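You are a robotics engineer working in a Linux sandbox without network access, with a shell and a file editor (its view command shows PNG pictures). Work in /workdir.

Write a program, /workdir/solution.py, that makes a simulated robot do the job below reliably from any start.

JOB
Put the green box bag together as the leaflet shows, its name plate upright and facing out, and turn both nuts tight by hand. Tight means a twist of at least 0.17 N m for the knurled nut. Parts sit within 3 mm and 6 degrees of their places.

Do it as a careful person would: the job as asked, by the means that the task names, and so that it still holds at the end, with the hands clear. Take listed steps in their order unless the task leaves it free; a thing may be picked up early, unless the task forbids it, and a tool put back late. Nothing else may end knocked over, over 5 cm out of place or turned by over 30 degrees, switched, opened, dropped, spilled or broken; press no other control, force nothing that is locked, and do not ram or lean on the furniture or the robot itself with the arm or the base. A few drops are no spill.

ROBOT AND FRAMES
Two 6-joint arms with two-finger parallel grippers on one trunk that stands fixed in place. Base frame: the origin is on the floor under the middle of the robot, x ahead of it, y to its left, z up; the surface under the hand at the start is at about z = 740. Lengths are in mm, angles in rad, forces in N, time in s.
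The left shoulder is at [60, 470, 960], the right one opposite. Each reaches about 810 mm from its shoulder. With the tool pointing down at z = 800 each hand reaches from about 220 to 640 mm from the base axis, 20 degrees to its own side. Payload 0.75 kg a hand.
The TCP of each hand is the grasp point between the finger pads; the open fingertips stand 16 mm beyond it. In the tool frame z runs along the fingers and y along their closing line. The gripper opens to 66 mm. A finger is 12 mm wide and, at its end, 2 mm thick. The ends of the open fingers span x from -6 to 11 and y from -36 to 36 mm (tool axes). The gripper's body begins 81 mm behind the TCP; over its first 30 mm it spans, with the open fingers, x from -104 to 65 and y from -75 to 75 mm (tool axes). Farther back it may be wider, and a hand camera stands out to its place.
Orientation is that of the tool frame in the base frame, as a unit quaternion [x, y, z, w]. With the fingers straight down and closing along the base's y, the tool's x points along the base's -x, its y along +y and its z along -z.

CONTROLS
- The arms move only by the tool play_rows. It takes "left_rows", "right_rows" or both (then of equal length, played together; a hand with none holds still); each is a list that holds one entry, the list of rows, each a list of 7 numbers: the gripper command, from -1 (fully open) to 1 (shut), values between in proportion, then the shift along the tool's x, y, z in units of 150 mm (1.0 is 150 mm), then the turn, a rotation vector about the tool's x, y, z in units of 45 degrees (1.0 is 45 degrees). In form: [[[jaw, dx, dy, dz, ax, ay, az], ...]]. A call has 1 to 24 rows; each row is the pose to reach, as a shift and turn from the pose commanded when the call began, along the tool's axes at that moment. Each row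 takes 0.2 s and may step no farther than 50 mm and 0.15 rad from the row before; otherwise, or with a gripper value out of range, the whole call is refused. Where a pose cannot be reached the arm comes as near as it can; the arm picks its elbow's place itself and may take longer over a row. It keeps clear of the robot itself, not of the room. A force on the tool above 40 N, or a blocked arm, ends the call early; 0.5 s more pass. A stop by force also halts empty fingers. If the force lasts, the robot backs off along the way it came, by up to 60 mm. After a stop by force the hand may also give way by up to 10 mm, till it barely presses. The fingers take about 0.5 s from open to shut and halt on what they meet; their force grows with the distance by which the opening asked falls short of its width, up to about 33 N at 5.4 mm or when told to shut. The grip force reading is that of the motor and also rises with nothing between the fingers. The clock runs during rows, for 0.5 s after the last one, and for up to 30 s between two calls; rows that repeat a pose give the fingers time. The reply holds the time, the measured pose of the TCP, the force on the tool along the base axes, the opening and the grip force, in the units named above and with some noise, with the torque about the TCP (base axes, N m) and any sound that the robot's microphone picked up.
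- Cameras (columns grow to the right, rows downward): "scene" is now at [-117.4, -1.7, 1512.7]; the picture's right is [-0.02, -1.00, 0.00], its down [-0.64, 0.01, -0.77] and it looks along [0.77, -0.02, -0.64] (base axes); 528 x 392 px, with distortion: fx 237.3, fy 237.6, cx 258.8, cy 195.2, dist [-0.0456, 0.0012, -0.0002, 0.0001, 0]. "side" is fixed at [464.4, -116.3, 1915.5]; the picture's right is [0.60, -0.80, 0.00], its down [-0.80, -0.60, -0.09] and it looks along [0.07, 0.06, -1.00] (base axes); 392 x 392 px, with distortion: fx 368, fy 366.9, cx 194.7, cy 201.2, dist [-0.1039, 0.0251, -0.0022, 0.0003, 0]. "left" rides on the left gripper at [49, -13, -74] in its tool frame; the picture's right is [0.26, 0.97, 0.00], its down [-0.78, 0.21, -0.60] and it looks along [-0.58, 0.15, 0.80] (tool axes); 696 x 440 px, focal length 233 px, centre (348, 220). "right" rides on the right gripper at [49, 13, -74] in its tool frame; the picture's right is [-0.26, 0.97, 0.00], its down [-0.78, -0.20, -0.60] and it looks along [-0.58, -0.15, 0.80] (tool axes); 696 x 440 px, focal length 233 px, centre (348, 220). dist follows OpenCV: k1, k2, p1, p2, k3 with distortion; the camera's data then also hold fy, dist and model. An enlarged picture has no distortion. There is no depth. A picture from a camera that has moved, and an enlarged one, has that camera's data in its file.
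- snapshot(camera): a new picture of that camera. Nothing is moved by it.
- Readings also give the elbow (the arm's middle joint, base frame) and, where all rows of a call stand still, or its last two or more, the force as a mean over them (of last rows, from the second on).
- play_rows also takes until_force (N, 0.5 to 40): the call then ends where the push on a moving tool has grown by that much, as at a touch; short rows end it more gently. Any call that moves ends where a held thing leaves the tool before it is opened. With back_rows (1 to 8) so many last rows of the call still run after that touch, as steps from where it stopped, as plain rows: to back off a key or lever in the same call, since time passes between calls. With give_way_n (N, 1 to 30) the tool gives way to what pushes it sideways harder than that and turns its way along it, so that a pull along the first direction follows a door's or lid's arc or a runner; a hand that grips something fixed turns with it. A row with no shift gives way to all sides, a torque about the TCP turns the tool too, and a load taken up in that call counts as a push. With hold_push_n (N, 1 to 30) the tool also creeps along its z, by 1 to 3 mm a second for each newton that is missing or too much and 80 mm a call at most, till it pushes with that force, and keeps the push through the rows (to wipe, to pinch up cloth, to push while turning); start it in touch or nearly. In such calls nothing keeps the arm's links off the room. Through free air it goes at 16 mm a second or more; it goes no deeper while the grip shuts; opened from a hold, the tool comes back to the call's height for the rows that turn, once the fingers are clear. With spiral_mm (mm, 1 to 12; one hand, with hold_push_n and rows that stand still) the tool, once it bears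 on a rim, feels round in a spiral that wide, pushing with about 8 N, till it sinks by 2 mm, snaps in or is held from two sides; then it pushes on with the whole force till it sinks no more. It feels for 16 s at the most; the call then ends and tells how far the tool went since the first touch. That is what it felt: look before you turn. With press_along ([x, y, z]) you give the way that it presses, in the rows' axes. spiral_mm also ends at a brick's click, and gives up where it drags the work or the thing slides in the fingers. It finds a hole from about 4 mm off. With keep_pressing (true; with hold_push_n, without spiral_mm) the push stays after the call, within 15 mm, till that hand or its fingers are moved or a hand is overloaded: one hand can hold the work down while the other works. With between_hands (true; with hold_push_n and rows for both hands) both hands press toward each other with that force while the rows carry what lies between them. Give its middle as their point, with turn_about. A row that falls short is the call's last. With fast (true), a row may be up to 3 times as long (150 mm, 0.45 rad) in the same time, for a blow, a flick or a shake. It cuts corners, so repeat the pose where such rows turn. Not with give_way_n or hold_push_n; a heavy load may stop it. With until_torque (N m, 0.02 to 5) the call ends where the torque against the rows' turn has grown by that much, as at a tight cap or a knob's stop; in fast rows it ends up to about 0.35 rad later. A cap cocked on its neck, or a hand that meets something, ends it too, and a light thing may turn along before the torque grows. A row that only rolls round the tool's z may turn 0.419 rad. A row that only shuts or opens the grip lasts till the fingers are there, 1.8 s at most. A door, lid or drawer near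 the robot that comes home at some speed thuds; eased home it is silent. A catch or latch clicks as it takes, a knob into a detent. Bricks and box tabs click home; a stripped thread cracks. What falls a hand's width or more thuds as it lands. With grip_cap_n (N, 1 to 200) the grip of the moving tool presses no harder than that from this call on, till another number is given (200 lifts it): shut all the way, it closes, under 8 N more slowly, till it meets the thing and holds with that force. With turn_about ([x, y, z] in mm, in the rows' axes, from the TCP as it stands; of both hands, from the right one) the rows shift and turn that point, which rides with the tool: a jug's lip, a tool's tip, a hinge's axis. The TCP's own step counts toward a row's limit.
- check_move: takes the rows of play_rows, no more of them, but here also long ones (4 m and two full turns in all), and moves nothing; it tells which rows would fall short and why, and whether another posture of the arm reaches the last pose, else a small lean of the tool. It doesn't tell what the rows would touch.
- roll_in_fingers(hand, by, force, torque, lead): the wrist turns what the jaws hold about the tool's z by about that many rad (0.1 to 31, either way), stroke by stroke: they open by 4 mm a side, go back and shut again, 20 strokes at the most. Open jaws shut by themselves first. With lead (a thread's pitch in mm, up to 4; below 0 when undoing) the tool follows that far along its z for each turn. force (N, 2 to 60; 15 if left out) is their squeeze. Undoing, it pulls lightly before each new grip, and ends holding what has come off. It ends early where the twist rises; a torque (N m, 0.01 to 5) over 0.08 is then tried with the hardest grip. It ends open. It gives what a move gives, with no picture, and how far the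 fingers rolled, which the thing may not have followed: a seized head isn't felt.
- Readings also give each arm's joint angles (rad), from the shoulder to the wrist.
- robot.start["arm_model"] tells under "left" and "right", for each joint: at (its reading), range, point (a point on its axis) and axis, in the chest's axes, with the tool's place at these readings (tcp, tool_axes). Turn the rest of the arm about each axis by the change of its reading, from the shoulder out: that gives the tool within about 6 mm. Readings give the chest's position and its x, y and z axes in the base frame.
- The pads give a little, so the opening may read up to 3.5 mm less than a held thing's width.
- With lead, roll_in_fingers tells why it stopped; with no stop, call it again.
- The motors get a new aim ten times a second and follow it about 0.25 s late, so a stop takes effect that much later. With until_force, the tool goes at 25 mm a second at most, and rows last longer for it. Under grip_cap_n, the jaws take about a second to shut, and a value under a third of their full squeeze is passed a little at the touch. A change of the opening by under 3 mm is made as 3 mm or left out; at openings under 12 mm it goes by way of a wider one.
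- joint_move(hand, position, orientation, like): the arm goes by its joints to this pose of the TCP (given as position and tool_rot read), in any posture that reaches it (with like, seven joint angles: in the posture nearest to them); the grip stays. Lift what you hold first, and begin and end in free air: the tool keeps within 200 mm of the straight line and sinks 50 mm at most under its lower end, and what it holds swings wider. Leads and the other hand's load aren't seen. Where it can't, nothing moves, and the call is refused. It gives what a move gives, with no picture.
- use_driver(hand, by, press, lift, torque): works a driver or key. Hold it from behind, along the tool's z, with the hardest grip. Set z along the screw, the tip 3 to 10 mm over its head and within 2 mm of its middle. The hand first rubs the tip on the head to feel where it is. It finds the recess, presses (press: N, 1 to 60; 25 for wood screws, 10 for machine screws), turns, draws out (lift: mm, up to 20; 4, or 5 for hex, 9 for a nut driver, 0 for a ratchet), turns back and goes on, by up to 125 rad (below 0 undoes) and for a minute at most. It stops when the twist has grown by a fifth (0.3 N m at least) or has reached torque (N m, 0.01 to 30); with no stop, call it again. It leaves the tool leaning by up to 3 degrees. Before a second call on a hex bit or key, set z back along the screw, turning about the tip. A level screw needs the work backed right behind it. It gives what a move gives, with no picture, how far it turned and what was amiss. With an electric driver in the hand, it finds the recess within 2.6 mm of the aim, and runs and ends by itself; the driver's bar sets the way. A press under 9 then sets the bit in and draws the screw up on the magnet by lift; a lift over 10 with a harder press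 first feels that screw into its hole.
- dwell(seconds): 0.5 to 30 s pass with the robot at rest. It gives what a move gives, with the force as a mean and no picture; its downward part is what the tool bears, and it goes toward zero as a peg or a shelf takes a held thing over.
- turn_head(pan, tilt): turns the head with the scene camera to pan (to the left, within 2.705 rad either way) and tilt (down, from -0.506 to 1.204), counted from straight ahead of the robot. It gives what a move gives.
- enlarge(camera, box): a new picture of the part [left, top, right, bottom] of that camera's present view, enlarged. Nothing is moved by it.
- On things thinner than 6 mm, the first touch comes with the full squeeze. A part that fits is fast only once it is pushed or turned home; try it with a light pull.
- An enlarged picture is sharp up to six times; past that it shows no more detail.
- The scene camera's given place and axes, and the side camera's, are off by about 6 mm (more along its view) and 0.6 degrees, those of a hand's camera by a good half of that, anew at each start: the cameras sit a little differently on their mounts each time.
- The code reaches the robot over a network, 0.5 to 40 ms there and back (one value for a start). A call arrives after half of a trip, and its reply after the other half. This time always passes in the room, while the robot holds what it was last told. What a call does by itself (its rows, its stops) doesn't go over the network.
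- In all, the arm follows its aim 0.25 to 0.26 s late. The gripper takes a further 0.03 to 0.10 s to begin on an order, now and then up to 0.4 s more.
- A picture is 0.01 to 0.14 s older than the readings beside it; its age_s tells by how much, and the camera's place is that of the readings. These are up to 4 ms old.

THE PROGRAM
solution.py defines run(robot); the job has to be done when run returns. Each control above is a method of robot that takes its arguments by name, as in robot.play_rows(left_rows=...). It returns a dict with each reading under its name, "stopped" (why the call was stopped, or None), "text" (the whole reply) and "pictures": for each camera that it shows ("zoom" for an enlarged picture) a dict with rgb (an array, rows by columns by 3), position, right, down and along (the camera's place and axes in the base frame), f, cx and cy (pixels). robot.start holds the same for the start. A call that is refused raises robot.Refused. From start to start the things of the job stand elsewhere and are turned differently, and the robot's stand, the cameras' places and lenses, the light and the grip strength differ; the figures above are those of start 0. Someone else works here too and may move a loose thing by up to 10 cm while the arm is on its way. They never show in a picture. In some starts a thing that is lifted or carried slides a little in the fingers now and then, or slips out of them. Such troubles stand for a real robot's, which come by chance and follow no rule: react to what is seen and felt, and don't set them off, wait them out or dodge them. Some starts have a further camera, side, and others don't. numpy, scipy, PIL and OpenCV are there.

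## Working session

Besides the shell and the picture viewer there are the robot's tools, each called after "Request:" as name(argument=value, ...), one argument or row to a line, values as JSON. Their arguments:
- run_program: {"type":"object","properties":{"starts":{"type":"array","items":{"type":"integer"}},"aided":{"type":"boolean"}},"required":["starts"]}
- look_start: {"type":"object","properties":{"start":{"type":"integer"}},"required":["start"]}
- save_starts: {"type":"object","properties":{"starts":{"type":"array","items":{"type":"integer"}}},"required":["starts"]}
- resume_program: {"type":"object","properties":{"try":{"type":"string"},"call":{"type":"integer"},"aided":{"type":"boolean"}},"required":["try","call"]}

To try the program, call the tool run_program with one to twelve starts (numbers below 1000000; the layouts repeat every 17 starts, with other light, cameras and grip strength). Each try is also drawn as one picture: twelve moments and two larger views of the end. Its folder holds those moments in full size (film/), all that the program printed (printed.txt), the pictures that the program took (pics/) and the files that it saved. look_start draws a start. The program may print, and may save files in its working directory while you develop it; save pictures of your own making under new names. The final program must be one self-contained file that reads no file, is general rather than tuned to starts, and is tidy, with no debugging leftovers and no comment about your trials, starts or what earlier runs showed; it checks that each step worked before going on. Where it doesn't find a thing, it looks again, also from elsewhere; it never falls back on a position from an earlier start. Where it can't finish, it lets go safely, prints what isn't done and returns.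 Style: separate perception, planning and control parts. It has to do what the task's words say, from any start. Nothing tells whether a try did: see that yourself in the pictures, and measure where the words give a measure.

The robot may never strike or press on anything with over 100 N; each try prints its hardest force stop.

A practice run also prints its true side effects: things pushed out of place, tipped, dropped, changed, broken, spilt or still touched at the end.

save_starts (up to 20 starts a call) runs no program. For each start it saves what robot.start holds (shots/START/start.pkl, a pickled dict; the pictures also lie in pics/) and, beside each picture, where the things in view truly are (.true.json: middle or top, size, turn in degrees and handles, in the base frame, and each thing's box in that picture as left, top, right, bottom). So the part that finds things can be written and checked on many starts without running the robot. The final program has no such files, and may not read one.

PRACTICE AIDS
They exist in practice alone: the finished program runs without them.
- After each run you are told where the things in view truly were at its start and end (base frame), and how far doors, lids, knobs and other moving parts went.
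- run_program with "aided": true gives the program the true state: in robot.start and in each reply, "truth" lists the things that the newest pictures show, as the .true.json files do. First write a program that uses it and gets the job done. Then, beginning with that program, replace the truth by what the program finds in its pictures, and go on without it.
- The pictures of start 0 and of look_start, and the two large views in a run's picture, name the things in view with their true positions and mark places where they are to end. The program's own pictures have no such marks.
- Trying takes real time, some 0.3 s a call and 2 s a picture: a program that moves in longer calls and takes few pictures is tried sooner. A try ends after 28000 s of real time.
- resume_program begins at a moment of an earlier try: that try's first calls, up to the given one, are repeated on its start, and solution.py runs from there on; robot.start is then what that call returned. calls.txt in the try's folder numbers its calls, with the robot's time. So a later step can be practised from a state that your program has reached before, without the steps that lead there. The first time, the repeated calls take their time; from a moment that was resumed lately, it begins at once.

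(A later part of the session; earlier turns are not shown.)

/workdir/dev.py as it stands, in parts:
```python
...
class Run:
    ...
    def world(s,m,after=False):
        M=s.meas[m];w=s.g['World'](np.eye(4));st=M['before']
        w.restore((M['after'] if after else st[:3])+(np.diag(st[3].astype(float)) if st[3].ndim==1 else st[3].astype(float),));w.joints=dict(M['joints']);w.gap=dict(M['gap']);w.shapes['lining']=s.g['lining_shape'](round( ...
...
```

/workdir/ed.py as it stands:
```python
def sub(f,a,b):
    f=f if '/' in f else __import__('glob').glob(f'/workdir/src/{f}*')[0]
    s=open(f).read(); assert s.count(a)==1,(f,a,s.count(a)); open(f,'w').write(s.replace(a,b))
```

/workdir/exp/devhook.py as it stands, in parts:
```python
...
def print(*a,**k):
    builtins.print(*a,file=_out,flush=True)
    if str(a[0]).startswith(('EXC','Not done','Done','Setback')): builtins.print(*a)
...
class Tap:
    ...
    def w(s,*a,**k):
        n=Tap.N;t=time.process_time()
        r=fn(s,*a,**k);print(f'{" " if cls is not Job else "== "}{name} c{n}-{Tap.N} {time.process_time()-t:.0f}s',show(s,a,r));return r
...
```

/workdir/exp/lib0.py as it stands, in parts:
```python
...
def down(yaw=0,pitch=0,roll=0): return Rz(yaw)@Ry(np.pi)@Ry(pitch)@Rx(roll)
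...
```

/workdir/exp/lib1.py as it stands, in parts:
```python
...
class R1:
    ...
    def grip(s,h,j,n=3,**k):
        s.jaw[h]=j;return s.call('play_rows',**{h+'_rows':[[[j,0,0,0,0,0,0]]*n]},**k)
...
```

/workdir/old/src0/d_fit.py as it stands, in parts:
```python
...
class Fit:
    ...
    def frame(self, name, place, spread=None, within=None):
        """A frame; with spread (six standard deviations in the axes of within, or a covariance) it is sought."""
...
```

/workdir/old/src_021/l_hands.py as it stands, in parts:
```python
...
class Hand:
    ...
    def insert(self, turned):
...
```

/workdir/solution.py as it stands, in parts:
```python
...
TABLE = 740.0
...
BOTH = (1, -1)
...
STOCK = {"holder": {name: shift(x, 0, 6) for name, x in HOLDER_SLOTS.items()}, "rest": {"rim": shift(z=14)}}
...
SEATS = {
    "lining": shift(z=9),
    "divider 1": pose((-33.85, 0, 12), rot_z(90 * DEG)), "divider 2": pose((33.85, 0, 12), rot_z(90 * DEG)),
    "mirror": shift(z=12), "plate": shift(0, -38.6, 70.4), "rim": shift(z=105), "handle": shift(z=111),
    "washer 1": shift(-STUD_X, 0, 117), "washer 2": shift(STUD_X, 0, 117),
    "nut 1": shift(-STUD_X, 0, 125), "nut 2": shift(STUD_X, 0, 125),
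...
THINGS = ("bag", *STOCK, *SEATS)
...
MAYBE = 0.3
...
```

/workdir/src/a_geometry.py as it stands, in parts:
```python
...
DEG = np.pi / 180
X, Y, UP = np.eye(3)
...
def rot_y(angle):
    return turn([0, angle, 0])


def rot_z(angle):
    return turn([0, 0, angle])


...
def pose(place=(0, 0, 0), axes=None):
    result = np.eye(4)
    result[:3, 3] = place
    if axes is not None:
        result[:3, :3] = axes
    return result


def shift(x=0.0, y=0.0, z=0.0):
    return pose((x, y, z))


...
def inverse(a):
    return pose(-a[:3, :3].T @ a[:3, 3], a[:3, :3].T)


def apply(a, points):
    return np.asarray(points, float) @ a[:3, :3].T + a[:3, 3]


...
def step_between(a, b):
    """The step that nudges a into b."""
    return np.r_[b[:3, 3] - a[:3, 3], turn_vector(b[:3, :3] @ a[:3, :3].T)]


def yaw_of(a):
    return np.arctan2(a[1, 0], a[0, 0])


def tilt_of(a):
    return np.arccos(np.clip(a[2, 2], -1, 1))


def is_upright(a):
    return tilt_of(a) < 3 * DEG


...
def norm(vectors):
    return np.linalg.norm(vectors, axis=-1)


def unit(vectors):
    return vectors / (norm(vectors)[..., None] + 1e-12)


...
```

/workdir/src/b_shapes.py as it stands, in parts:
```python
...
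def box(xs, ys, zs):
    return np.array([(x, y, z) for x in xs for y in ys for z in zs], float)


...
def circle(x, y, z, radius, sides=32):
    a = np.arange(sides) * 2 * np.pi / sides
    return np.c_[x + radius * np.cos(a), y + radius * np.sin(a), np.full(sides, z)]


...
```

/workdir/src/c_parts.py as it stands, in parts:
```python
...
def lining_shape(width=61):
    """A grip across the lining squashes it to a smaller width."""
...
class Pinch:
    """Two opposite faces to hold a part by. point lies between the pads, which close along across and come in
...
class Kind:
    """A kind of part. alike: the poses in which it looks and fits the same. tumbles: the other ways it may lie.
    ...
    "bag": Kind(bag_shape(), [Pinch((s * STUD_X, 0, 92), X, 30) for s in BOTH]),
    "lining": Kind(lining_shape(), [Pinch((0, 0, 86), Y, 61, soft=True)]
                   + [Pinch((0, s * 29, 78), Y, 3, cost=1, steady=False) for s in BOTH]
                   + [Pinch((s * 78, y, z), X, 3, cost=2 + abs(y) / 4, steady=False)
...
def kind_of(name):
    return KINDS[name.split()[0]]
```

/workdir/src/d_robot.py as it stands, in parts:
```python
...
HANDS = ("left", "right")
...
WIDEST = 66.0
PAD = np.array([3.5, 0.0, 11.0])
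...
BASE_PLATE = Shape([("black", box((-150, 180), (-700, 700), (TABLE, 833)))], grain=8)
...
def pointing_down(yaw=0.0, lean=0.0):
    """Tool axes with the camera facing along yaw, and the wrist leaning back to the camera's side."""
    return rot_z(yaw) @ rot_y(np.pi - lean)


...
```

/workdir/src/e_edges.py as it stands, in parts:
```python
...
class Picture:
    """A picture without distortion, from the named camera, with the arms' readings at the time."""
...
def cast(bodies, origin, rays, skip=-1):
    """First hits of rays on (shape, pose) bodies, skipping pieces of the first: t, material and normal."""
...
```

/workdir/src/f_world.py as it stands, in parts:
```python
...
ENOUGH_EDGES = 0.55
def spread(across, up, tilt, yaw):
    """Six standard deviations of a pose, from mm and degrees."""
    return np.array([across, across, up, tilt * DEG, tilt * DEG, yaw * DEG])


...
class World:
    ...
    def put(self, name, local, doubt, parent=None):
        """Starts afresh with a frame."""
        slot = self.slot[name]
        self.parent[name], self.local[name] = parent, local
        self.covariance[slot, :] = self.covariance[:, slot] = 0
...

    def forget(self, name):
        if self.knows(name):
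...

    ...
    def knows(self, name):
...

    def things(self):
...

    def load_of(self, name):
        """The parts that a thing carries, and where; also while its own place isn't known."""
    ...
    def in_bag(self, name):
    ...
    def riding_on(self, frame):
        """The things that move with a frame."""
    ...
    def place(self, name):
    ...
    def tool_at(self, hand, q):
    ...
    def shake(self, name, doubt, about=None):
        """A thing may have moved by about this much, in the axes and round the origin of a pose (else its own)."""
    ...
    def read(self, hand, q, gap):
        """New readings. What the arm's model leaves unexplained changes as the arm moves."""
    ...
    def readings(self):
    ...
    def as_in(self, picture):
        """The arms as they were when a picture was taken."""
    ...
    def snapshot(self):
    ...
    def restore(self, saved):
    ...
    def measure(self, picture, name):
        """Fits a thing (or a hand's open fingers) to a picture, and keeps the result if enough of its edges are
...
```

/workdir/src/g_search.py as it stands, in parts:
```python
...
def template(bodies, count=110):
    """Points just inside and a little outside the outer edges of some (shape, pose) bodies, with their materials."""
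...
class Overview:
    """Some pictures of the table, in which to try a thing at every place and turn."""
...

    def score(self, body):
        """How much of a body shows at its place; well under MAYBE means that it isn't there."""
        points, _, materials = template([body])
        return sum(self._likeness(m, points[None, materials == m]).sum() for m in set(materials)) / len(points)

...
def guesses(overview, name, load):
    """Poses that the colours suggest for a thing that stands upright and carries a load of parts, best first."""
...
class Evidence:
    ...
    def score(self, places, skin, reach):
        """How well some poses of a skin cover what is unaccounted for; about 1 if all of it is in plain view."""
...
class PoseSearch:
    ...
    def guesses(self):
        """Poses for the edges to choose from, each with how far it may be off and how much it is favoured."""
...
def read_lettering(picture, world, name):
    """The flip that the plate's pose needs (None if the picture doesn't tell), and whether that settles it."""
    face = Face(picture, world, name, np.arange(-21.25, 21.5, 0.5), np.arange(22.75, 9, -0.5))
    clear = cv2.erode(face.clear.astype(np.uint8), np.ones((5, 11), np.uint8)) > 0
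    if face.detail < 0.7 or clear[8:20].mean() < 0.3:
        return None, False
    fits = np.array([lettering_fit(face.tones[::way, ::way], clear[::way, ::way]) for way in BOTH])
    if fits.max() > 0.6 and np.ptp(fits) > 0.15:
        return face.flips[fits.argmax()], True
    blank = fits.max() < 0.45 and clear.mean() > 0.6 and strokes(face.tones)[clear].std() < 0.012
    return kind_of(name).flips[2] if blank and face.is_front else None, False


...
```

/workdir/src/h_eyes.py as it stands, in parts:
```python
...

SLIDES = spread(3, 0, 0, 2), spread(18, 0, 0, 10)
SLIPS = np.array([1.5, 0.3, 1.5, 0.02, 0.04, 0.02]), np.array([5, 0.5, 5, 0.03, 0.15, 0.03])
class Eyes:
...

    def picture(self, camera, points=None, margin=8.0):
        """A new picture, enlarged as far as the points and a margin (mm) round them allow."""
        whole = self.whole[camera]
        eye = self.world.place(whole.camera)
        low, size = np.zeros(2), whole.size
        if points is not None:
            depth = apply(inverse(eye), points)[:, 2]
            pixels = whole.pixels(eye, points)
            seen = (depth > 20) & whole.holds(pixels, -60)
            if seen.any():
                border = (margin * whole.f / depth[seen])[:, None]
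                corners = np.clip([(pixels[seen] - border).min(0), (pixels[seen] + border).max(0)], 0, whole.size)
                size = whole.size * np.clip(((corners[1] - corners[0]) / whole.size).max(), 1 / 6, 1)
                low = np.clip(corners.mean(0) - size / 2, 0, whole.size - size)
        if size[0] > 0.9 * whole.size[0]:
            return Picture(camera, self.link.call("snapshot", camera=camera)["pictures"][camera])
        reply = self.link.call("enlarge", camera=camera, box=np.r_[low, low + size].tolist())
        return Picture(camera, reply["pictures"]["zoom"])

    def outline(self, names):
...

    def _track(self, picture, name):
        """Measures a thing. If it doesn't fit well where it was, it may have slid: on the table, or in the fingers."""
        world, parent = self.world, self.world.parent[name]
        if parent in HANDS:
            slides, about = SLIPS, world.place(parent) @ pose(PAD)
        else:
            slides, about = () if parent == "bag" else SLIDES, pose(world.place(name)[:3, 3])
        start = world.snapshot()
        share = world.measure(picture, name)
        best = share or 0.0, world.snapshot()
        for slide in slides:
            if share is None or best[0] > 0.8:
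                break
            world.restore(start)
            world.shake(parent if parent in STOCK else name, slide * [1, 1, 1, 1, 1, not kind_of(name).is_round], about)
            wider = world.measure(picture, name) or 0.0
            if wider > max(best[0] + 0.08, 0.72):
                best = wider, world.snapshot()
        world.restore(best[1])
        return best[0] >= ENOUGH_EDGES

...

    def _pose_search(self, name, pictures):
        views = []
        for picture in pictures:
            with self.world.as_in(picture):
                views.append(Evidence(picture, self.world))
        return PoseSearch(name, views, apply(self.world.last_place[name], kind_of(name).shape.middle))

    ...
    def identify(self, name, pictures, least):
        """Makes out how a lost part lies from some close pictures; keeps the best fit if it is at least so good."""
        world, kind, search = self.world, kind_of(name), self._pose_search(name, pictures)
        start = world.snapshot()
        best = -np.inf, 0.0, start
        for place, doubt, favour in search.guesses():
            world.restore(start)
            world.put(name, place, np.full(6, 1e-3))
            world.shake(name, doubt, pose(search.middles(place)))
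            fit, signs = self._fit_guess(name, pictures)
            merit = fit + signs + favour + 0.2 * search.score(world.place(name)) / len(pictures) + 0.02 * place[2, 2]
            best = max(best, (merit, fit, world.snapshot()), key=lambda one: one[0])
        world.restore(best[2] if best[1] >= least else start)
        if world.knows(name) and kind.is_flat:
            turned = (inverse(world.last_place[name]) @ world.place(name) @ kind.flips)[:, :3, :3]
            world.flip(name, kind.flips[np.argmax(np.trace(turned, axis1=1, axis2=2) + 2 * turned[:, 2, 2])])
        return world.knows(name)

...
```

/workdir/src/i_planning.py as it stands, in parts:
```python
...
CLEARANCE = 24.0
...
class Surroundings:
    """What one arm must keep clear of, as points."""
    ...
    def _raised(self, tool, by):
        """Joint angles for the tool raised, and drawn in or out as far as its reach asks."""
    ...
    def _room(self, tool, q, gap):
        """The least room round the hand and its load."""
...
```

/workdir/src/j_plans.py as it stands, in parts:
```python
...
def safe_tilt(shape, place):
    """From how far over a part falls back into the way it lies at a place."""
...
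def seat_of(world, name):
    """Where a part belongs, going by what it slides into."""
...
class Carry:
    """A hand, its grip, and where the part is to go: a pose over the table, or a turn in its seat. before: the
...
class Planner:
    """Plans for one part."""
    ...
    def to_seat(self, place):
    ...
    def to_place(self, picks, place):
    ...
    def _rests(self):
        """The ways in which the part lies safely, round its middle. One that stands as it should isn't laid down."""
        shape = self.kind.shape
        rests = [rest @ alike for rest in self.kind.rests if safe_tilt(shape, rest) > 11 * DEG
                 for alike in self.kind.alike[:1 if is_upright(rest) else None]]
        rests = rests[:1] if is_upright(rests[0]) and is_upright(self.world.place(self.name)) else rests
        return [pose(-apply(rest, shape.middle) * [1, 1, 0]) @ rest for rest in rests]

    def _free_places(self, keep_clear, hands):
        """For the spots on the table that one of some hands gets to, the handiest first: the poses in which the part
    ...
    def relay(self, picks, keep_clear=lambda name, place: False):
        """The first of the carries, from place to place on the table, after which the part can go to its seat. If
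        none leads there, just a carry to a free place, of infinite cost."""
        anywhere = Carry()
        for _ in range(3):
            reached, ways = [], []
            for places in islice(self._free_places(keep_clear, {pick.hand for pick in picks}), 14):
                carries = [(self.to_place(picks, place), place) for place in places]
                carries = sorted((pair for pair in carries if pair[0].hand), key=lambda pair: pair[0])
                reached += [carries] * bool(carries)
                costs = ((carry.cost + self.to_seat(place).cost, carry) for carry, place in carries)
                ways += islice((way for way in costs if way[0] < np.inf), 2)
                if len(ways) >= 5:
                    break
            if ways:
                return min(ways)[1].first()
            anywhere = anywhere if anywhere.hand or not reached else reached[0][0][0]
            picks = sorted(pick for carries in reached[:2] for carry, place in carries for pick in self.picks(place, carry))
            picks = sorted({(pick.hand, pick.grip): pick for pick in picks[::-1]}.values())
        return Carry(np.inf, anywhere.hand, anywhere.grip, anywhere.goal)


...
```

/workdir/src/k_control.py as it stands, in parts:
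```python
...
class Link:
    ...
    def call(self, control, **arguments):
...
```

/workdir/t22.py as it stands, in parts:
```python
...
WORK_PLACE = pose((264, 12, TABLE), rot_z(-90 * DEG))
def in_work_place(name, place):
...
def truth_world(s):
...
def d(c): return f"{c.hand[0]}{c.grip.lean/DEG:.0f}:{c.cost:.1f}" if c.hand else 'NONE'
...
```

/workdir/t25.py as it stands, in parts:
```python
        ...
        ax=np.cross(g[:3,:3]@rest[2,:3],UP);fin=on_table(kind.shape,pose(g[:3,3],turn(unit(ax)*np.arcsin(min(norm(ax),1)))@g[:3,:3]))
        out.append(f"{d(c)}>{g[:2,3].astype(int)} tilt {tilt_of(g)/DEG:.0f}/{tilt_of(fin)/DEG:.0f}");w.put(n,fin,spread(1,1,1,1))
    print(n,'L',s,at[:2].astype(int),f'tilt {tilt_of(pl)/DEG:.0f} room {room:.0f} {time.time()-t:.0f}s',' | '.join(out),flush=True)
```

```bash
cd /workdir && cat > /tmp/p.py <<'EOF'
from ed import sub
sub('j','''        """The ways in which the part lies safely, round its middle. One that stands as it should isn't laid down."""
        shape = self.kind.shape
        rests = [rest @ alike for rest in self.kind.rests if safe_tilt(shape, rest) > 11 * DEG
                 for alike in self.kind.alike[:1 if is_upright(rest) else None]]
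        rests = rests[:1] if is_upright(rests[0]) and is_upright(self.world.place(self.name)) else rests
        return''','''        """The ways in which the part lies safely, round its middle, and no more upset than it has to be."""
        shape = self.kind.shape
        rests = [rest @ alike for rest in self.kind.rests if safe_tilt(shape, rest) > 11 * DEG
                 for alike in self.kind.alike[:1 if is_upright(rest) else None]]
        most = max(tilt_of(rests[0]), min(tilt_of(self.world.place(self.name)), 90 * DEG)) + 30 * DEG
        rests = [rest for rest in rests if tilt_of(rest) < most]
        return''')
sub('j','''            picks = sorted(pick for carries in reached[:2] for carry, place in carries for pick in self.picks(place, carry))
''','''            onward = [pair for carries in reached[:2] for pair in carries[::len(carries) // 9 + 1]]
            picks = sorted(pick for carry, place in onward for pick in self.picks(place, carry))
''')
sub('c','''    "lining": Kind(lining_shape(), [Pinch((0, 0, 86), Y, 61, soft=True)]
''','''    "lining": Kind(lining_shape(), [Pinch((0, 0, 86), Y, 61, soft=True), Pinch((0, 0, 12), Y, 61, UP, 1, False, True)]
''')
EOF
PYTHONPATH=. python3 /tmp/p.py; cat > t24.py <<'EOF'
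from t22 import *
s=9;w=truth_world(s);w.local['bag']=WORK_PLACE
for n in list(SEATS)[:3]: w.put(n,SEATS[n],spread(1,1,1,1),'bag')
for m in w.things():
    if m in SEATS and not w.in_bag(m) and in_work_place(m,w.place(m)): w.forget(m)
print([(m,w.place(m)[:2,3].astype(int)) for m in w.things() if not w.in_bag(m)])
n='mirror';k=kind_of(n);pl=pose((379,65,TABLE),rot_z(2.))@pose(-apply(k.rests[1],k.shape.middle)*[1,1,0])@k.rests[1]
w.put(n,pl,spread(1,1,1,1));P=Planner(w,n)
picks=P.picks(pl);print(len(picks))
for places in islice(P._free_places(lambda a,b:False,{'left'}),30):
    print(apply(places[0],k.shape.middle)[:2],len(places),[ (round(yaw_of(p)/DEG),d(P.to_seat(p)),d(P.to_place(picks,p))) for p in places if P.to_seat(p).hand])
EOF
python3 t24.py | cut -c1-250
```

```text
[('bag', array([264,  12])), ('holder', array([492, 234])), ('rest', array([ 410, -346])), ('mirror', array([494, 196])), ('plate', array([499, 128])), ('rim', array([ 410, -346])), ('handle', array([ 644, -423])), ('washer 1', array([633, -89])), ('
41
[365. 245.] 12 [(30, 'l40:14.7', 'l0:4.1'), (120, 'l40:13.7', 'l0:4.1'), (150, 'l40:13.1', 'l0:4.1'), (-150, 'l40:12.6', 'l0:4.3'), (-150, 'l40:14.7', 'NONE'), (-60, 'l40:13.7', 'NONE'), (-30, 'l40:13.1', 'NONE'), (30, 'l40:12.6', 'NONE')]
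[365. 315.] 16 [(0, 'l40:12.6', 'l0:4.1'), (30, 'l45:16.1', 'l0:4.1'), (90, 'l40:13.2', 'l0:4.1'), (150, 'l40:12.6', 'l0:4.3'), (180, 'l40:12.6', 'l0:4.5'), (-150, 'l40:12.5', 'l5:4.3'), (-30, 'l45:14.6', 'l0:4.3'), (180, 'l40:12.6', 'NONE'), (-150, 
[295. 245.] 24 [(60, 'l40:14.3', 'l0:4.1'), (90, 'l45:14.8', 'l0:4.1'), (120, 'l45:14.1', 'l0:4.3'), (150, 'l40:12.6', 'l0:4.6'), (180, 'l40:12.5', 'l5:4.4'), (-120, 'l40:14.3', 'NONE'), (-90, 'l45:14.8', 'NONE'), (-60, 'l45:14.1', 'NONE'), (-30, 'l4
[295. 315.] 24 [(90, 'l45:15.5', 'l0:4.6'), (120, 'l40:13.4', 'l5:4.4'), (150, 'l40:12.5', 'l5:5.0'), (180, 'l40:12.5', 'l5:5.0'), (-90, 'l45:15.5', 'NONE'), (-60, 'l40:13.4', 'NONE'), (-30, 'l40:12.5', 'NONE'), (0, 'l40:12.5', 'NONE')]
[365. 385.] 20 [(0, 'l40:12.9', 'l0:4.5'), (30, 'l45:15.4', 'l0:4.2'), (60, 'l40:13.9', 'l0:4.1'), (90, 'l40:13.0', 'l0:4.1'), (150, 'l40:12.6', 'l0:4.5'), (180, 'l40:12.6', 'l5:4.6'), (-150, 'l40:12.5', 'l5:4.5'), (-30, 'l40:12.6', 'l5:4.6'), (180, 
[400.  70.] 4 [(0, 'r40:12.9', 'l5:4.4'), (180, 'l40:12.7', 'l0:4.3'), (180, 'r40:12.9', 'NONE'), (0, 'l40:12.7', 'NONE')]
[295. 385.] 24 [(0, 'l40:12.5', 'l10:4.8'), (30, 'l40:12.5', 'l5:4.5'), (120, 'l40:12.5', 'l5:4.6'), (150, 'l40:12.5', 'l10:4.9'), (180, 'l40:12.5', 'l5:5.4'), (180, 'l40:12.5', 'NONE'), (-150, 'l40:12.5', 'NONE'), (-60, 'l40:12.5', 'NONE'), (-30, 'l
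[610. 245.] 12 [(180, 'l40:13.6', 'l5:5.2'), (-150, 'l40:13.2', 'l5:4.6'), (-90, 'l45:15.5', 'l5:4.4'), (0, 'l40:13.6', 'NONE'), (30, 'l40:13.2', 'NONE'), (90, 'l45:15.5', 'NONE')]
[610. 175.] 8 [(180, 'l40:13.9', 'l15:6.5'), (0, 'l40:13.9', 'NONE')]
[610. 315.] 20 [(180, 'l40:13.5', 'l5:4.8'), (-150, 'l40:12.6', 'l0:4.4'), (-60, 'l40:13.4', 'l0:4.4'), (-30, 'l45:16.3', 'l5:4.8'), (0, 'l40:13.5', 'NONE'), (30, 'l40:12.6', 'NONE'), (120, 'l40:13.4', 'NONE'), (150, 'l45:16.3', 'NONE')]
[575. 385.] 8 [(180, 'l40:13.0', 'l0:4.1'), (-150, 'l40:12.6', 'l0:4.2'), (0, 'l40:13.0', 'NONE'), (30, 'l40:12.6', 'NONE')]
[400.   0.] 20 [(0, 'r40:14.1', 'l10:6.4'), (30, 'r40:13.2', 'l10:6.8'), (180, 'l45:14.2', 'l5:4.4'), (180, 'r40:14.1', 'NONE'), (-150, 'r40:13.2', 'NONE'), (0, 'l45:14.2', 'NONE')]
[610. 105.] 12 [(-90, 'l40:14.5', 'l15:6.5'), (90, 'l40:14.5', 'NONE')]
[470.   0.] 20 [(0, 'r40:12.7', 'NONE'), (180, 'r40:12.7', 'NONE')]
[575.  35.] 12 [(-60, 'r40:13.7', 'NONE'), (-30, 'r40:13.8', 'NONE'), (120, 'r40:13.7', 'NONE'), (150, 'r40:13.8', 'NONE')]
[400. -70.] 16 [(0, 'r45:14.1', 'NONE'), (180, 'l40:12.9', 'l10:5.7'), (180, 'r45:14.1', 'NONE'), (0, 'l40:12.9', 'NONE')]
[470. -70.] 24 [(0, 'r45:14.1', 'NONE'), (30, 'r40:13.7', 'NONE'), (180, 'l45:15.3', 'l25:8.9'), (180, 'r45:14.1', 'NONE'), (-150, 'r40:13.7', 'NONE'), (0, 'l45:15.3', 'NONE')]
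[ 260. -175.] 4 [(90, 'r40:13.0', 'NONE'), (-90, 'r40:13.0', 'NONE')]
```

```bash
cd /workdir && cat >> t24.py <<'EOF'
print('----')
for yaw in range(0,360,30):
  for al in k.alike:
    r=k.rests[1]@al;pl=pose((365,315,TABLE),rot_z(yaw*DEG))@pose(-apply(r,k.shape.middle)*[1,1,0])@r
    if norm(pl[:2,3]-[387,276])>3: continue
    w.put(n,pl,spread(1,1,1,1));P=Planner(w,n);pk=P.picks(pl);c=P.relay(pk)
    print(yaw,pl[:3,3],d(P.to_seat(pl)),len(pk),d(c),c.goal[:3,3],c.grip.pinch.frame[:3,3])
EOF
python3 t24.py | sed -n '/----/,$p'; python3 - <<'EOF'
import os;os.chdir('/workdir')
import sys;sys.path.insert(0,'.')
from t22 import *
s=9;w=truth_world(s);w.local['bag']=WORK_PLACE
for n in list(SEATS)[:3]: w.put(n,SEATS[n],spread(1,1,1,1),'bag')
print(seat_of(w,'mirror'), [r[2,:3] for r in Planner(w,'mirror')._rests()])
EOF
```

```text
----
210 [387.   276.89 742.45] l40:12.5 88 l0:4.1 [387.   276.89 742.45] [ 0.    1.95 10.  ]
210 [387.   276.89 742.45] l40:12.5 88 l0:4.1 [387.   276.89 742.45] [ 0.   -1.95 10.  ]
[[  0.   1.   0. 264.]
 [ -1.   0.   0.  12.]
 [  0.   0.   1. 752.]
 [  0.   0.   0.   1.]] [array([0., 1., 0.]), array([ 0., -1.,  0.])]
```

```bash
cd /workdir && sed -i 's|out.append(f"{d(c)}>{g\[:2,3\].astype(int)}|out.append(f"{d(c)}{c.grip.pinch.frame[:3,3].astype(int)}>{g[:2,3].astype(int)}|' t25.py && (timeout 500 python3 t25.py 3 30 mirror > /tmp/a.txt 2>&1 &  timeout 500 python3 t25.py 2 8 nut_1 washer_2 rim > /tmp/b.txt 2>&1; wait); cat /tmp/a.txt /tmp/b.txt | cut -c1-200
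```

```text
mirror L 13 [366  27] tilt 90 room 16 1s SEAT l40:13.1
mirror L 10 [339  66] tilt 90 room 10 5s l10:7.2[21  0 10]>[424 348] tilt 98/90 | SEAT l40:11.8
mirror L 4 [383 183] tilt 90 room 16 0s SEAT l40:11.5
mirror L 5 [432 111] tilt 90 room 60 3s l5:7.2[-21   0  10]>[420 136] tilt 94/90 | SEAT l40:11.4
mirror L 3 [381 109] tilt 90 room 4 0s SEAT r40:12.8
mirror L 5 [389 286] tilt 90 room 34 10s l10:7.1[-21   0  78]>[424 138] tilt 82/90 | l10:7.0[-21   0  78]>[424 138] tilt 82/90 | l10:7.0[-21   0  78]>[424 138] tilt 82/90 | l10:7.0[-21   0  78]>[424 1
mirror L 16 [291 145] tilt 90 room 5 0s SEAT l40:10.5
mirror L 9 [364  80] tilt 90 room 24 27s l5:6.8[-21   0  10]>[388 277] tilt 94/90 | l0:6.7[-21   0  10]>[387 276] tilt 90/90 | l0:6.8[-21   0  10]>[387 276] tilt 90/90 | l0:6.8[-21   0  10]>[387 276] 
mirror L 2 [376 159] tilt 90 room 29 11s l0:6.8[-21   0  78]>[330 201] tilt 90/90 | SEAT l40:11.0
mirror L 0 [454 113] tilt 90 room 2 2s l5:4.2[ 0 -1 78]>[295 201] tilt 90/90 | SEAT l40:12.5
mirror L 5 [449 165] tilt 90 room 10 2s l0:4.2[ 0 -1 78]>[400 149] tilt 90/90 | SEAT r40:13.1
mirror L 12 [561 254] tilt 90 room 1 2s l0:4.5[ 0 -1 44]>[295 166] tilt 90/90 | SEAT l40:12.5
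mirror L 4 [364 209] tilt 90 room 1 0s SEAT l40:13.4
mirror L 0 [425  22] tilt 90 room 55 2s r10:5.6[ 0  1 44]>[ 295 -201] tilt 90/90 | SEAT r40:12.5
mirror L 2 [384 127] tilt 90 room 4 0s SEAT l40:13.6
mirror L 9 [379 106] tilt 90 room 8 1s l20:5.9[ 0 -1 78]>[321 315] tilt 90/90 | SEAT l40:13.2
mirror L 13 [423  -1] tilt 90 room 29 3s l0:7.0[-21   0  10]>[399 289] tilt 90/90 | SEAT l40:12.4
mirror L 1 [350 144] tilt 90 room 6 2s l0:4.2[ 0 -1 78]>[291 337] tilt 90/90 | SEAT l40:13.2
mirror L 11 [398 128] tilt 90 room 45 4s l0:6.7[-21   0  10]>[422 276] tilt 90/90 | SEAT l40:11.7
mirror L 5 [348  54] tilt 90 room 21 0s SEAT r40:12.0
mirror L 10 [387 212] tilt 90 room 1 2s l0:4.1[ 0 -1 10]>[422 346] tilt 90/90 | SEAT l40:12.5
mirror L 1 [363 166] tilt 90 room 7 0s SEAT l40:13.0
mirror L 11 [387  51] tilt 90 room 26 1s l0:4.1[ 0  1 10]>[422 276] tilt 90/90 | SEAT l40:12.5
mirror L 16 [372 222] tilt 90 room 3 4s l0:6.8[21  0 10]>[273 388] tilt 90/90 | SEAT l40:11.9
mirror L 15 [325  12] tilt 90 room 1 0s SEAT r40:12.6
mirror L 11 [341 197] tilt 90 room 32 1s l5:4.2[ 0 -1 10]>[422 276] tilt 90/90 | SEAT l40:12.5
mirror L 15 [452 108] tilt 90 room 21 0s SEAT l40:12.5
mirror L 12 [427 204] tilt 90 room 2 2s l5:4.2[ 0  1 78]>[308 318] tilt 90/90 | SEAT l40:12.5
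mirror L 13 [544 162] tilt 90 room 37 0s SEAT l40:11.9
mirror L 6 [470 184] tilt 90 room 12 0s SEAT l40:11.3
nut 1 L 14 [326 175] tilt 0 room 50 1s SEAT l0:2.1
nut 1 L 9 [262 154] tilt 163 room 21 79s l30:7.6[0 0 5]>[409 250] tilt 113/163 | l25:4.4[0 0 5]>[400 255] tilt 112/86 | l20:3.7[0 0 7]>[400 250] tilt 29/0 | SEAT l0:0.1
nut 1 L 16 [255 202] tilt 163 room 18 31s l25:7.6[0 0 5]>[359 254] tilt 112/86 | l20:3.6[0 0 7]>[360 312] tilt 29/0 | SEAT l0:0.2
nut 1 L 15 [353 164] tilt 163 room 58 41s l25:6.0[0 0 5]>[400 255] tilt 112/86 | l20:3.7[0 0 7]>[400 180] tilt 29/0 | SEAT l0:0.5
nut 1 L 1 [267 155] tilt 86 room 13 3s l45:5.7[ 0  0 10]>[366 244] tilt 10/0 | SEAT l0:0.0
nut 1 L 10 [234 162] tilt 163 room 21 22s l40:8.6[0 0 7]>[400 256] tilt 95/86 | l20:3.7[0 0 7]>[400 250] tilt 29/0 | SEAT l0:0.1
nut 1 L 0 [321 161] tilt 0 room 34 2s l20:1.3[ 0  0 10]>[400 245] tilt 0/0 | SEAT l0:0.1
nut 1 L 5 [328 253] tilt 163 room 60 49s l25:4.4[0 0 5]>[400 255] tilt 112/86 | l20:3.7[0 0 7]>[400 180] tilt 29/0 | SEAT l0:0.3
washer 2 L 6 [ 275 -118] tilt 0 room 8 1s SEAT r30:4.1
washer 2 L 6 [ 218 -108] tilt 0 room 4 1s NOPICK
washer 2 L 13 [ 380 -144] tilt 90 room 60 0s SEAT r45:7.2
washer 2 L 1 [ 289 -170] tilt 90 room 56 0s NOPICK
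washer 2 L 1 [ 263 -159] tilt 0 room 49 1s SEAT r25:2.7
washer 2 L 6 [ 273 -129] tilt 0 room 19 1s SEAT r30:3.2
washer 2 L 10 [ 254 -129] tilt 0 room 19 1s SEAT r35:5.5
washer 2 L 0 [ 412 -211] tilt 0 room 15 0s SEAT r0:0.3
rim L 16 [345 -89] tilt 0 room 1 0s SEAT r35:6.6
rim L 7 [358 -96] tilt 0 room 15 0s SEAT r0:1.1
rim L 16 [ 369 -124] tilt 0 room 2 0s SEAT r0:0.3
rim L 11 [408 -48] tilt 0 room 15 0s SEAT r0:0.4
rim L 1 [ 353 -113] tilt 0 room 3 0s SEAT r0:1.3
rim L 0 [ 342 -201] tilt 0 room 10 0s SEAT r10:2.1
rim L 5 [ 423 -215] tilt 0 room 60 0s SEAT r0:0.0
rim L 4 [ 445 -299] tilt 0 room 60 0s SEAT r0:0.1
```

```bash
cd /workdir
cat > /tmp/p.py <<'EOF'
from ed import sub
# ---- planning
sub('a','''from contextlib import contextmanager
''','''from contextlib import contextmanager
from copy import copy
''')
sub('a','''def is_upright(a):''','''def angle_between(a, b):
    return norm(step_between(a, b)[3:])


def is_upright(a):''')
sub('c','''for s in BOTH]),
    "lining"''','''for s in BOTH], tumbles=(ON_FACE, ON_FACE.T)),
    "lining"''')
sub('i','''    def route(self, goal, gap):''','''    def way_out(self, gap):
        """Joint angles that lead up from where the tool is, until the hand and its load are clear of things."""
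        tool, path = self.world.place(self.hand), [self.world.joints[self.hand]]
        for q in (self._raised(tool, by) for by in range(10, 200, 10)):
            if q is None:
                break
            path.append(q)
            if self._room(self.world.tool_at(self.hand, q), q, gap) >= CLEARANCE:
                break
        return path

    def route(self, goal, gap):''')
sub('j','''    def clears(self, shape):''','''    def slid_to(self, tool):
        grip = copy(self)
        grip.tool = tool
        return grip

    def clears(self, shape):''')
sub('j','''def pressing_pose(''','''def viewing_pose(world, point, radius, height, sights):
    """The best hand and tool pose for a look at what lies within a radius of a point, with the fingers at a height
    over it. sights: the directions from which it has been seen already."""
    spots, bodies = circle(*point, 0.6 * radius, 12), world.bodies(world.things()) + [(BASE_PLATE, np.eye(4))]
    best = Carry()
    for hand in (hand for hand in HANDS if not world.riding_on(hand)):
        around = Surroundings(world, hand)
        for yaw, lean, more in box(np.arange(12) * 30 * DEG, np.r_[-15:46:15] * DEG, (0, 50, 100)):
            tool = pose(point, pointing_down(yaw, lean)) @ shift(15, 0, -height / np.cos(lean) - more)
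            cost = around.cost(tool, WIDEST, 20.0) + abs(lean) + more / 40
            if cost < best.cost:
                eye = (tool @ world.local[hand + " camera"])[:3, 3]
                cost += 10 * np.mean(cast(bodies, eye, spots - eye)[0] < 0.97)
                cost += sum(10 * max(unit(eye - point) @ sight - 0.65, 0) for sight in sights)
                best = min(best, Carry(cost, hand, goal=tool))
    return best.hand, best.goal


def pressing_pose(''')
# ---- world
sub('f','''        self.parent, self.local, self.joints, self.gap = {}, {}, {}, {}
''','''        self.parent, self.local, self.joints, self.gap = {}, {}, {}, {}
        self.upset = set()
''')
sub('f','''    def forget(self, name):
        if self.knows(name):
            self.last_place[name] = self.place(name)
        self.local.pop(name, None)
''','''    def forget(self, name):
        if self.knows(name):
            self.last_place[name] = self.place(name)
        self.local.pop(name, None)

    def lose(self, name):
        """A thing may have fallen, and may lie anyhow."""
        self.forget(name)
        self.upset.add(name)
''')
sub('f','''        self.local[a], self.local[b] = self.local[b], self.local[a]
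''','''        self.local[a], self.local[b] = self.local[b], self.local[a]
''')
EOF
PYTHONPATH=. python3 /tmp/p.py; cat t19.py | head -50; cat t16.py | head -30
```

```text
from t18 import *
def case_eyes(R,C):
    w=World(np.eye(4));w.restore(C['snap']);w.joints=dict(C['joints']);w.gap=dict(C['gap']);w.last_place[C['name']]=C['at']
    e=Eyes.__new__(Eyes);e.world=w
    pics=[R.picture(C['call']+3)];pics[0].readings=w.readings()
    for V in C['views']: p=R.picture(V['call']);p.readings=(V['joints'],V['gap']);pics.append(p)
    return w,e,pics
OUT=[];_fg=Eyes._fit_guess
def fg(s,n,p): r=_fg(s,n,p);OUT.append((sum(r),s.world.place(n),r[0]));return r
Eyes._fit_guess=fg
class V_:
    def __init__(s,w,p):
        with w.as_in(p): s.eye=w.place(p.camera);s.picture=p
if __name__=='__main__':
    ims=[]
    for s,R,C in cases():
        n=C['name']
        if n.split()[0] not in sys.argv[2:]: continue
        w,e,pics=case_eyes(R,C);OUT.clear();t=time.time();ok=e.identify(n,pics,0.6);OUT.sort(key=lambda o:-o[0])
        print(s,n,'true',C['truth']['tilt'],'->',round(tilt_of(w.place(n))/DEG) if ok else None,len(OUT),f'{time.time()-t:.0f}s',' | '.join(f"{tilt_of(o[1])/DEG:.0f} y{yaw_of(o[1])/DEG:.0f} m{o[0]:.2f} e{o[2]:.2f}" for o in OUT[:4]))
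        if ok: im=np.hstack([draw(V_(w,p),kind_of(n).shape,w.place(n)) for p in (pics[0],pics[-1])]);cv2.putText(im,f"{s} {n}",(4,14),0,.5,(255,255,0),1);ims.append(im)
    sheet(ims,cols=int(sys.argv[1]))
from dev import *
load_src(globals(),'i')
def cases():
    for s in (1,2,4,7,8,10):
        R=Run(f'030_start{s}',globals())
        for C in pickle.load(open(R.dir+'/cases.pkl','rb')): yield s,R,C
if __name__=='__main__':
    ims=[]
    for s,R,C in cases():
        if C['name'].split()[0] in sys.argv[2:]:
            a=R.data(C['call']+3)[1]['rgb'];a=cv2.resize(a,(264,196),interpolation=cv2.INTER_AREA)
            b=cv2.resize(R.data(C['views'][0]['call'])[1]['rgb'],(310,196),interpolation=cv2.INTER_AREA) if C['views'] else np.zeros((196,310,3),np.uint8)
            im=np.hstack([a,b]);cv2.putText(im,f"{s} {C['name']} t{C['truth']['tilt']}",(4,14),0,.5,(255,255,0),1);ims.append(im)
    sheet(ims,cols=int(sys.argv[1]))
```

```bash
cd /workdir && cat > /tmp/p.py <<'EOF'
from ed import sub
# ---- world
sub('f','''        self.upset = set()
''','''        self.missed, self.upset = set(), set()
''')
sub('f','''        self.upset.add(name)
''','''        self.upset.add(name)

    def miss(self, name):
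        """A thing isn't seen where it was. The first time, it or its stand has likely just been shifted."""
        if name in self.missed:
            self.lose(name)
        elif not self.in_bag(name):
            self.forget(self.parent[name] or name)
        self.missed.add(name)
''')
# ---- search
sub('g','''    def score(self, body):
        """How much of a body shows at its place; well under MAYBE means that it isn't there."""
        points, _, materials = template([body])''','''    def score(self, bodies):
        """How much of some bodies shows at their place; well under MAYBE means that they aren't there."""
        points, _, materials = template(bodies)''')
sub('g','''std() < 0.012''','''std() < 0.022''')
# ---- eyes
s=open('/workdir/src/h_eyes.py').read()
a=s.index("SLIDES = ");b=s.index("    def picture(")
s=s[:a]+'''# How a thing may have moved unseen: a swing round the closing line of the fingers, and a doubt.
SLIDES = [(0.0, spread(3, 0, 0, 2)), (0.0, spread(18, 0, 0, 10))]
SLIPS = [(0.0, np.array([1.5, 0.3, 1.5, 0.02, 0.04, 0.02]))] + [
    (swing * DEG, np.array([5, 0.5, 5, 0.03, 0.15, 0.03])) for swing in (0, 22, -22, 44, -44, 66, -66, 88, -88)]


class Eyes:
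    def __init__(self, link, world, pictures):
        self.link, self.world = link, world
        self.whole = {camera: Picture(camera, pictures[camera]) for camera in ("scene", *HANDS)}
        self.unread = {"plate"}

'''+s[b:]
open('/workdir/src/h_eyes.py','w').write(s)
sub('h','''            return Picture(camera, self.link.call("snapshot", camera=camera)["pictures"][camera])
        reply = self.link.call("enlarge", camera=camera, box=np.r_[low, low + size].tolist())
        return Picture(camera, reply["pictures"]["zoom"])
''','''            data = self.link.call("snapshot", camera=camera)["pictures"][camera]
        else:
            data = self.link.call("enlarge", camera=camera, box=np.r_[low, low + size].tolist())["pictures"]["zoom"]
        return Picture(camera, data, self.world.readings())

    def table_pictures(self):
        return [self.picture("scene", np.vstack([box((215, 750), ys, (TABLE,)), box((720,), ys, (TABLE + 90,))]), 0)
                for ys in ((-20, 520), (-520, 20))]
''')
s=open('/workdir/src/h_eyes.py').read()
a=s.index("    def _track(");b=s.index("    def _pose_search(")
s=s[:a]+'''    # --- things whose place is known ------------------------------------------------------------------------

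    def _track(self, picture, name):
        """Measures a thing. If it doesn't fit well where it was, it may have slid: on the table, or in the fingers."""
        world, parent = self.world, self.world.parent[name]
        if parent in HANDS:
            slides, about = SLIPS, world.place(parent) @ pose(PAD)
        else:
            slides, about = () if parent == "bag" else SLIDES, pose(world.place(name)[:3, 3])
        spins = kind_of(name).is_round and abs(world.place(name)[:3, 2] @ about[:3, 2]) > 0.9
        start = world.snapshot()
        share = world.measure(picture, name)
        best = share or 0.0, world.snapshot()
        for swing, slide in slides:
            if share is None or best[0] > (0.68 if swing else 0.8):
                break
            world.restore(start)
            world.local[name] = pose(PAD, rot_y(swing)) @ pose(-PAD) @ world.local[name]
            world.shake(parent if parent in STOCK else name, slide * [1, 1, 1, 1, 1, not spins], about)
            wider = world.measure(picture, name) or 0.0
            if wider > max(best[0] + 0.08, 0.72 if swing or best[0] >= ENOUGH_EDGES else 0.63):
                best = wider, world.snapshot()
        world.restore(best[1])
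        return best[0] >= ENOUGH_EDGES

    def _read(self, picture, name):
        """Tells which way round a part is from what its face shows, unless that is settled."""
        if name in self.unread:
            flip, settled = READERS[name](picture, self.world, name)
            if flip is not None:
                self.world.flip(name, flip)
            if settled:
                self.unread.remove(name)

    def look(self, camera, names, points=None, also=()):
        """Measures the things, and in passing some more, in one picture; returns those that were seen."""
        doubt = max(np.sqrt(np.trace(self.world.doubt(camera + " camera", name)[:3, :3])) for name in names)
        picture = self.picture(camera, self.outline(names) if points is None else points, 6 + 3 * doubt)
        seen = {name for name in names if self._track(picture, name)}
        for name in seen:
            self._read(picture, name)
        return seen | {name for name in also if (self.world.measure(picture, name) or 0) >= ENOUGH_EDGES}

    # --- things that stand somewhere on the table -----------------------------------------------------------

    def _confirm(self, camera, name, place):
        """Takes a closer picture of a guess, and keeps it if the edges bear it out."""
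        world, saved = self.world, self.world.snapshot()
        world.put(name, place, spread(4, 0.1, 0.1, 0.1 if kind_of(name).is_round else 3))
        telling = list(world.load_of(name)) if name in STOCK else []
        if self.look(camera, [*telling, name]) & set(telling or [name]):
            return True
        world.restore(saved)
        return False

    def _search(self, camera, pictures):
        """Searches some pictures of the table for all that isn't known and should be standing upright."""
        world = self.world
        for name in THINGS:
            if not world.knows(name) and not world.in_bag(name) and name not in world.upset:
                overview = Overview(pictures, world, world.things())
                any(self._confirm(camera, name, place) for place in guesses(overview, name, world.load_of(name)))

    def _gone(self, pictures, name):
        """The bag is checked by its edges, the mirror (which has no colour of its own) only from close by."""
        if name == "bag":
            return not self.look("scene", [name])
        others = [thing for thing in self.world.things() if thing not in (name, *self.world.load_of(name))]
        return name != "mirror" and Overview(pictures, self.world, others).score(self.world.bodies([name])) < 0.22

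    def review_table(self):
        """Looks over the table with the scene camera, and searches for what has moved or is missing."""
        world, pictures = self.world, self.table_pictures()
        gone = [name for name in world.things() if world.parent[name] in (None, *STOCK) and self._gone(pictures, name)]
        for name in {world.parent[name] or name for name in gone}:
            world.forget(name)
        self._search("scene", pictures)

    def look_about(self, hand):
        """Measures all that a hand's camera shows, which also teaches the arm's errors, and searches for the rest."""
        picture = self.picture(hand)
        for name in [hand, *self.world.things()]:
            if name not in STOCK:
                self.world.measure(picture, name)
        self._search(hand, [picture])
        return picture

    # --- things that may lie anyhow -------------------------------------------------------------------------

'''+s[b:]
a=s.index("        if world.knows(name) and kind.is_flat:")
s=s[:a]+'''        if world.knows(name):
            world.upset.discard(name)
            self._choose_flip(name, pictures)
        return world.knows(name)

    def _choose_flip(self, name, pictures):
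        """A flat part likely lies the way round that is nearest to how it was; its face may tell better."""
        world, kind = self.world, kind_of(name)
        if kind.is_flat:
            changes = inverse(world.last_place[name]) @ world.place(name) @ kind.flips
            likeness = np.trace(changes[:, :3, :3], axis1=1, axis2=2) + 2 * changes[:, 2, 2] - norm(changes[:, :3, 3]) / 60
            world.flip(name, kind.flips[likeness.argmax()])
        if name in READERS:
            self.unread.add(name)
            for picture in pictures[::-1]:
                with world.as_in(picture):
                    self._read(picture, name)
'''
open('/workdir/src/h_eyes.py','w').write(s)
EOF
PYTHONPATH=. python3 /tmp/p.py; grep -h "STOP" runs/029_*/log.txt | cut -c1-260 | sort | uniq | head; grep -h " bag " runs/029_*/log.txt | grep "scene" | awk '{print $6}' | sort -n | awk '{a[NR]=$1} END{print NR,a[1],a[2],a[3],a[5],a[10],a[int(NR/2)]}'
```

```text
  STOP 334 play_rows stopped in row 8 (right hand): the held thing left the tool; the commanded pose is now the measured one
  STOP 337 play_rows stopped in row 21 (right hand): the held thing left the tool; the commanded pose is now the measured one
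  STOP 345 play_rows stopped in row 10 (right hand): the held thing left the tool; the commanded pose is now the measured one
  STOP 454 play_rows stopped in row 7 (left hand): the held thing left the tool; the commanded pose is now the measured one
  STOP 539 play_rows stopped in row 14 (left hand): the torque grew by the amount asked; the commanded pose is now the measured one
  STOP 608 play_rows stopped in row 14 (left hand): the torque grew by the amount asked; the commanded pose is now the measured one
  STOP 625 play_rows stopped in row 18 (right hand): the torque grew by the amount asked; the commanded pose is now the measured one
  STOP 718 play_rows stopped in row 16 (right hand): the torque grew by the amount asked; the commanded pose is now the measured one
171 0.24 0.36 0.74 0.74 0.75 0.95
```

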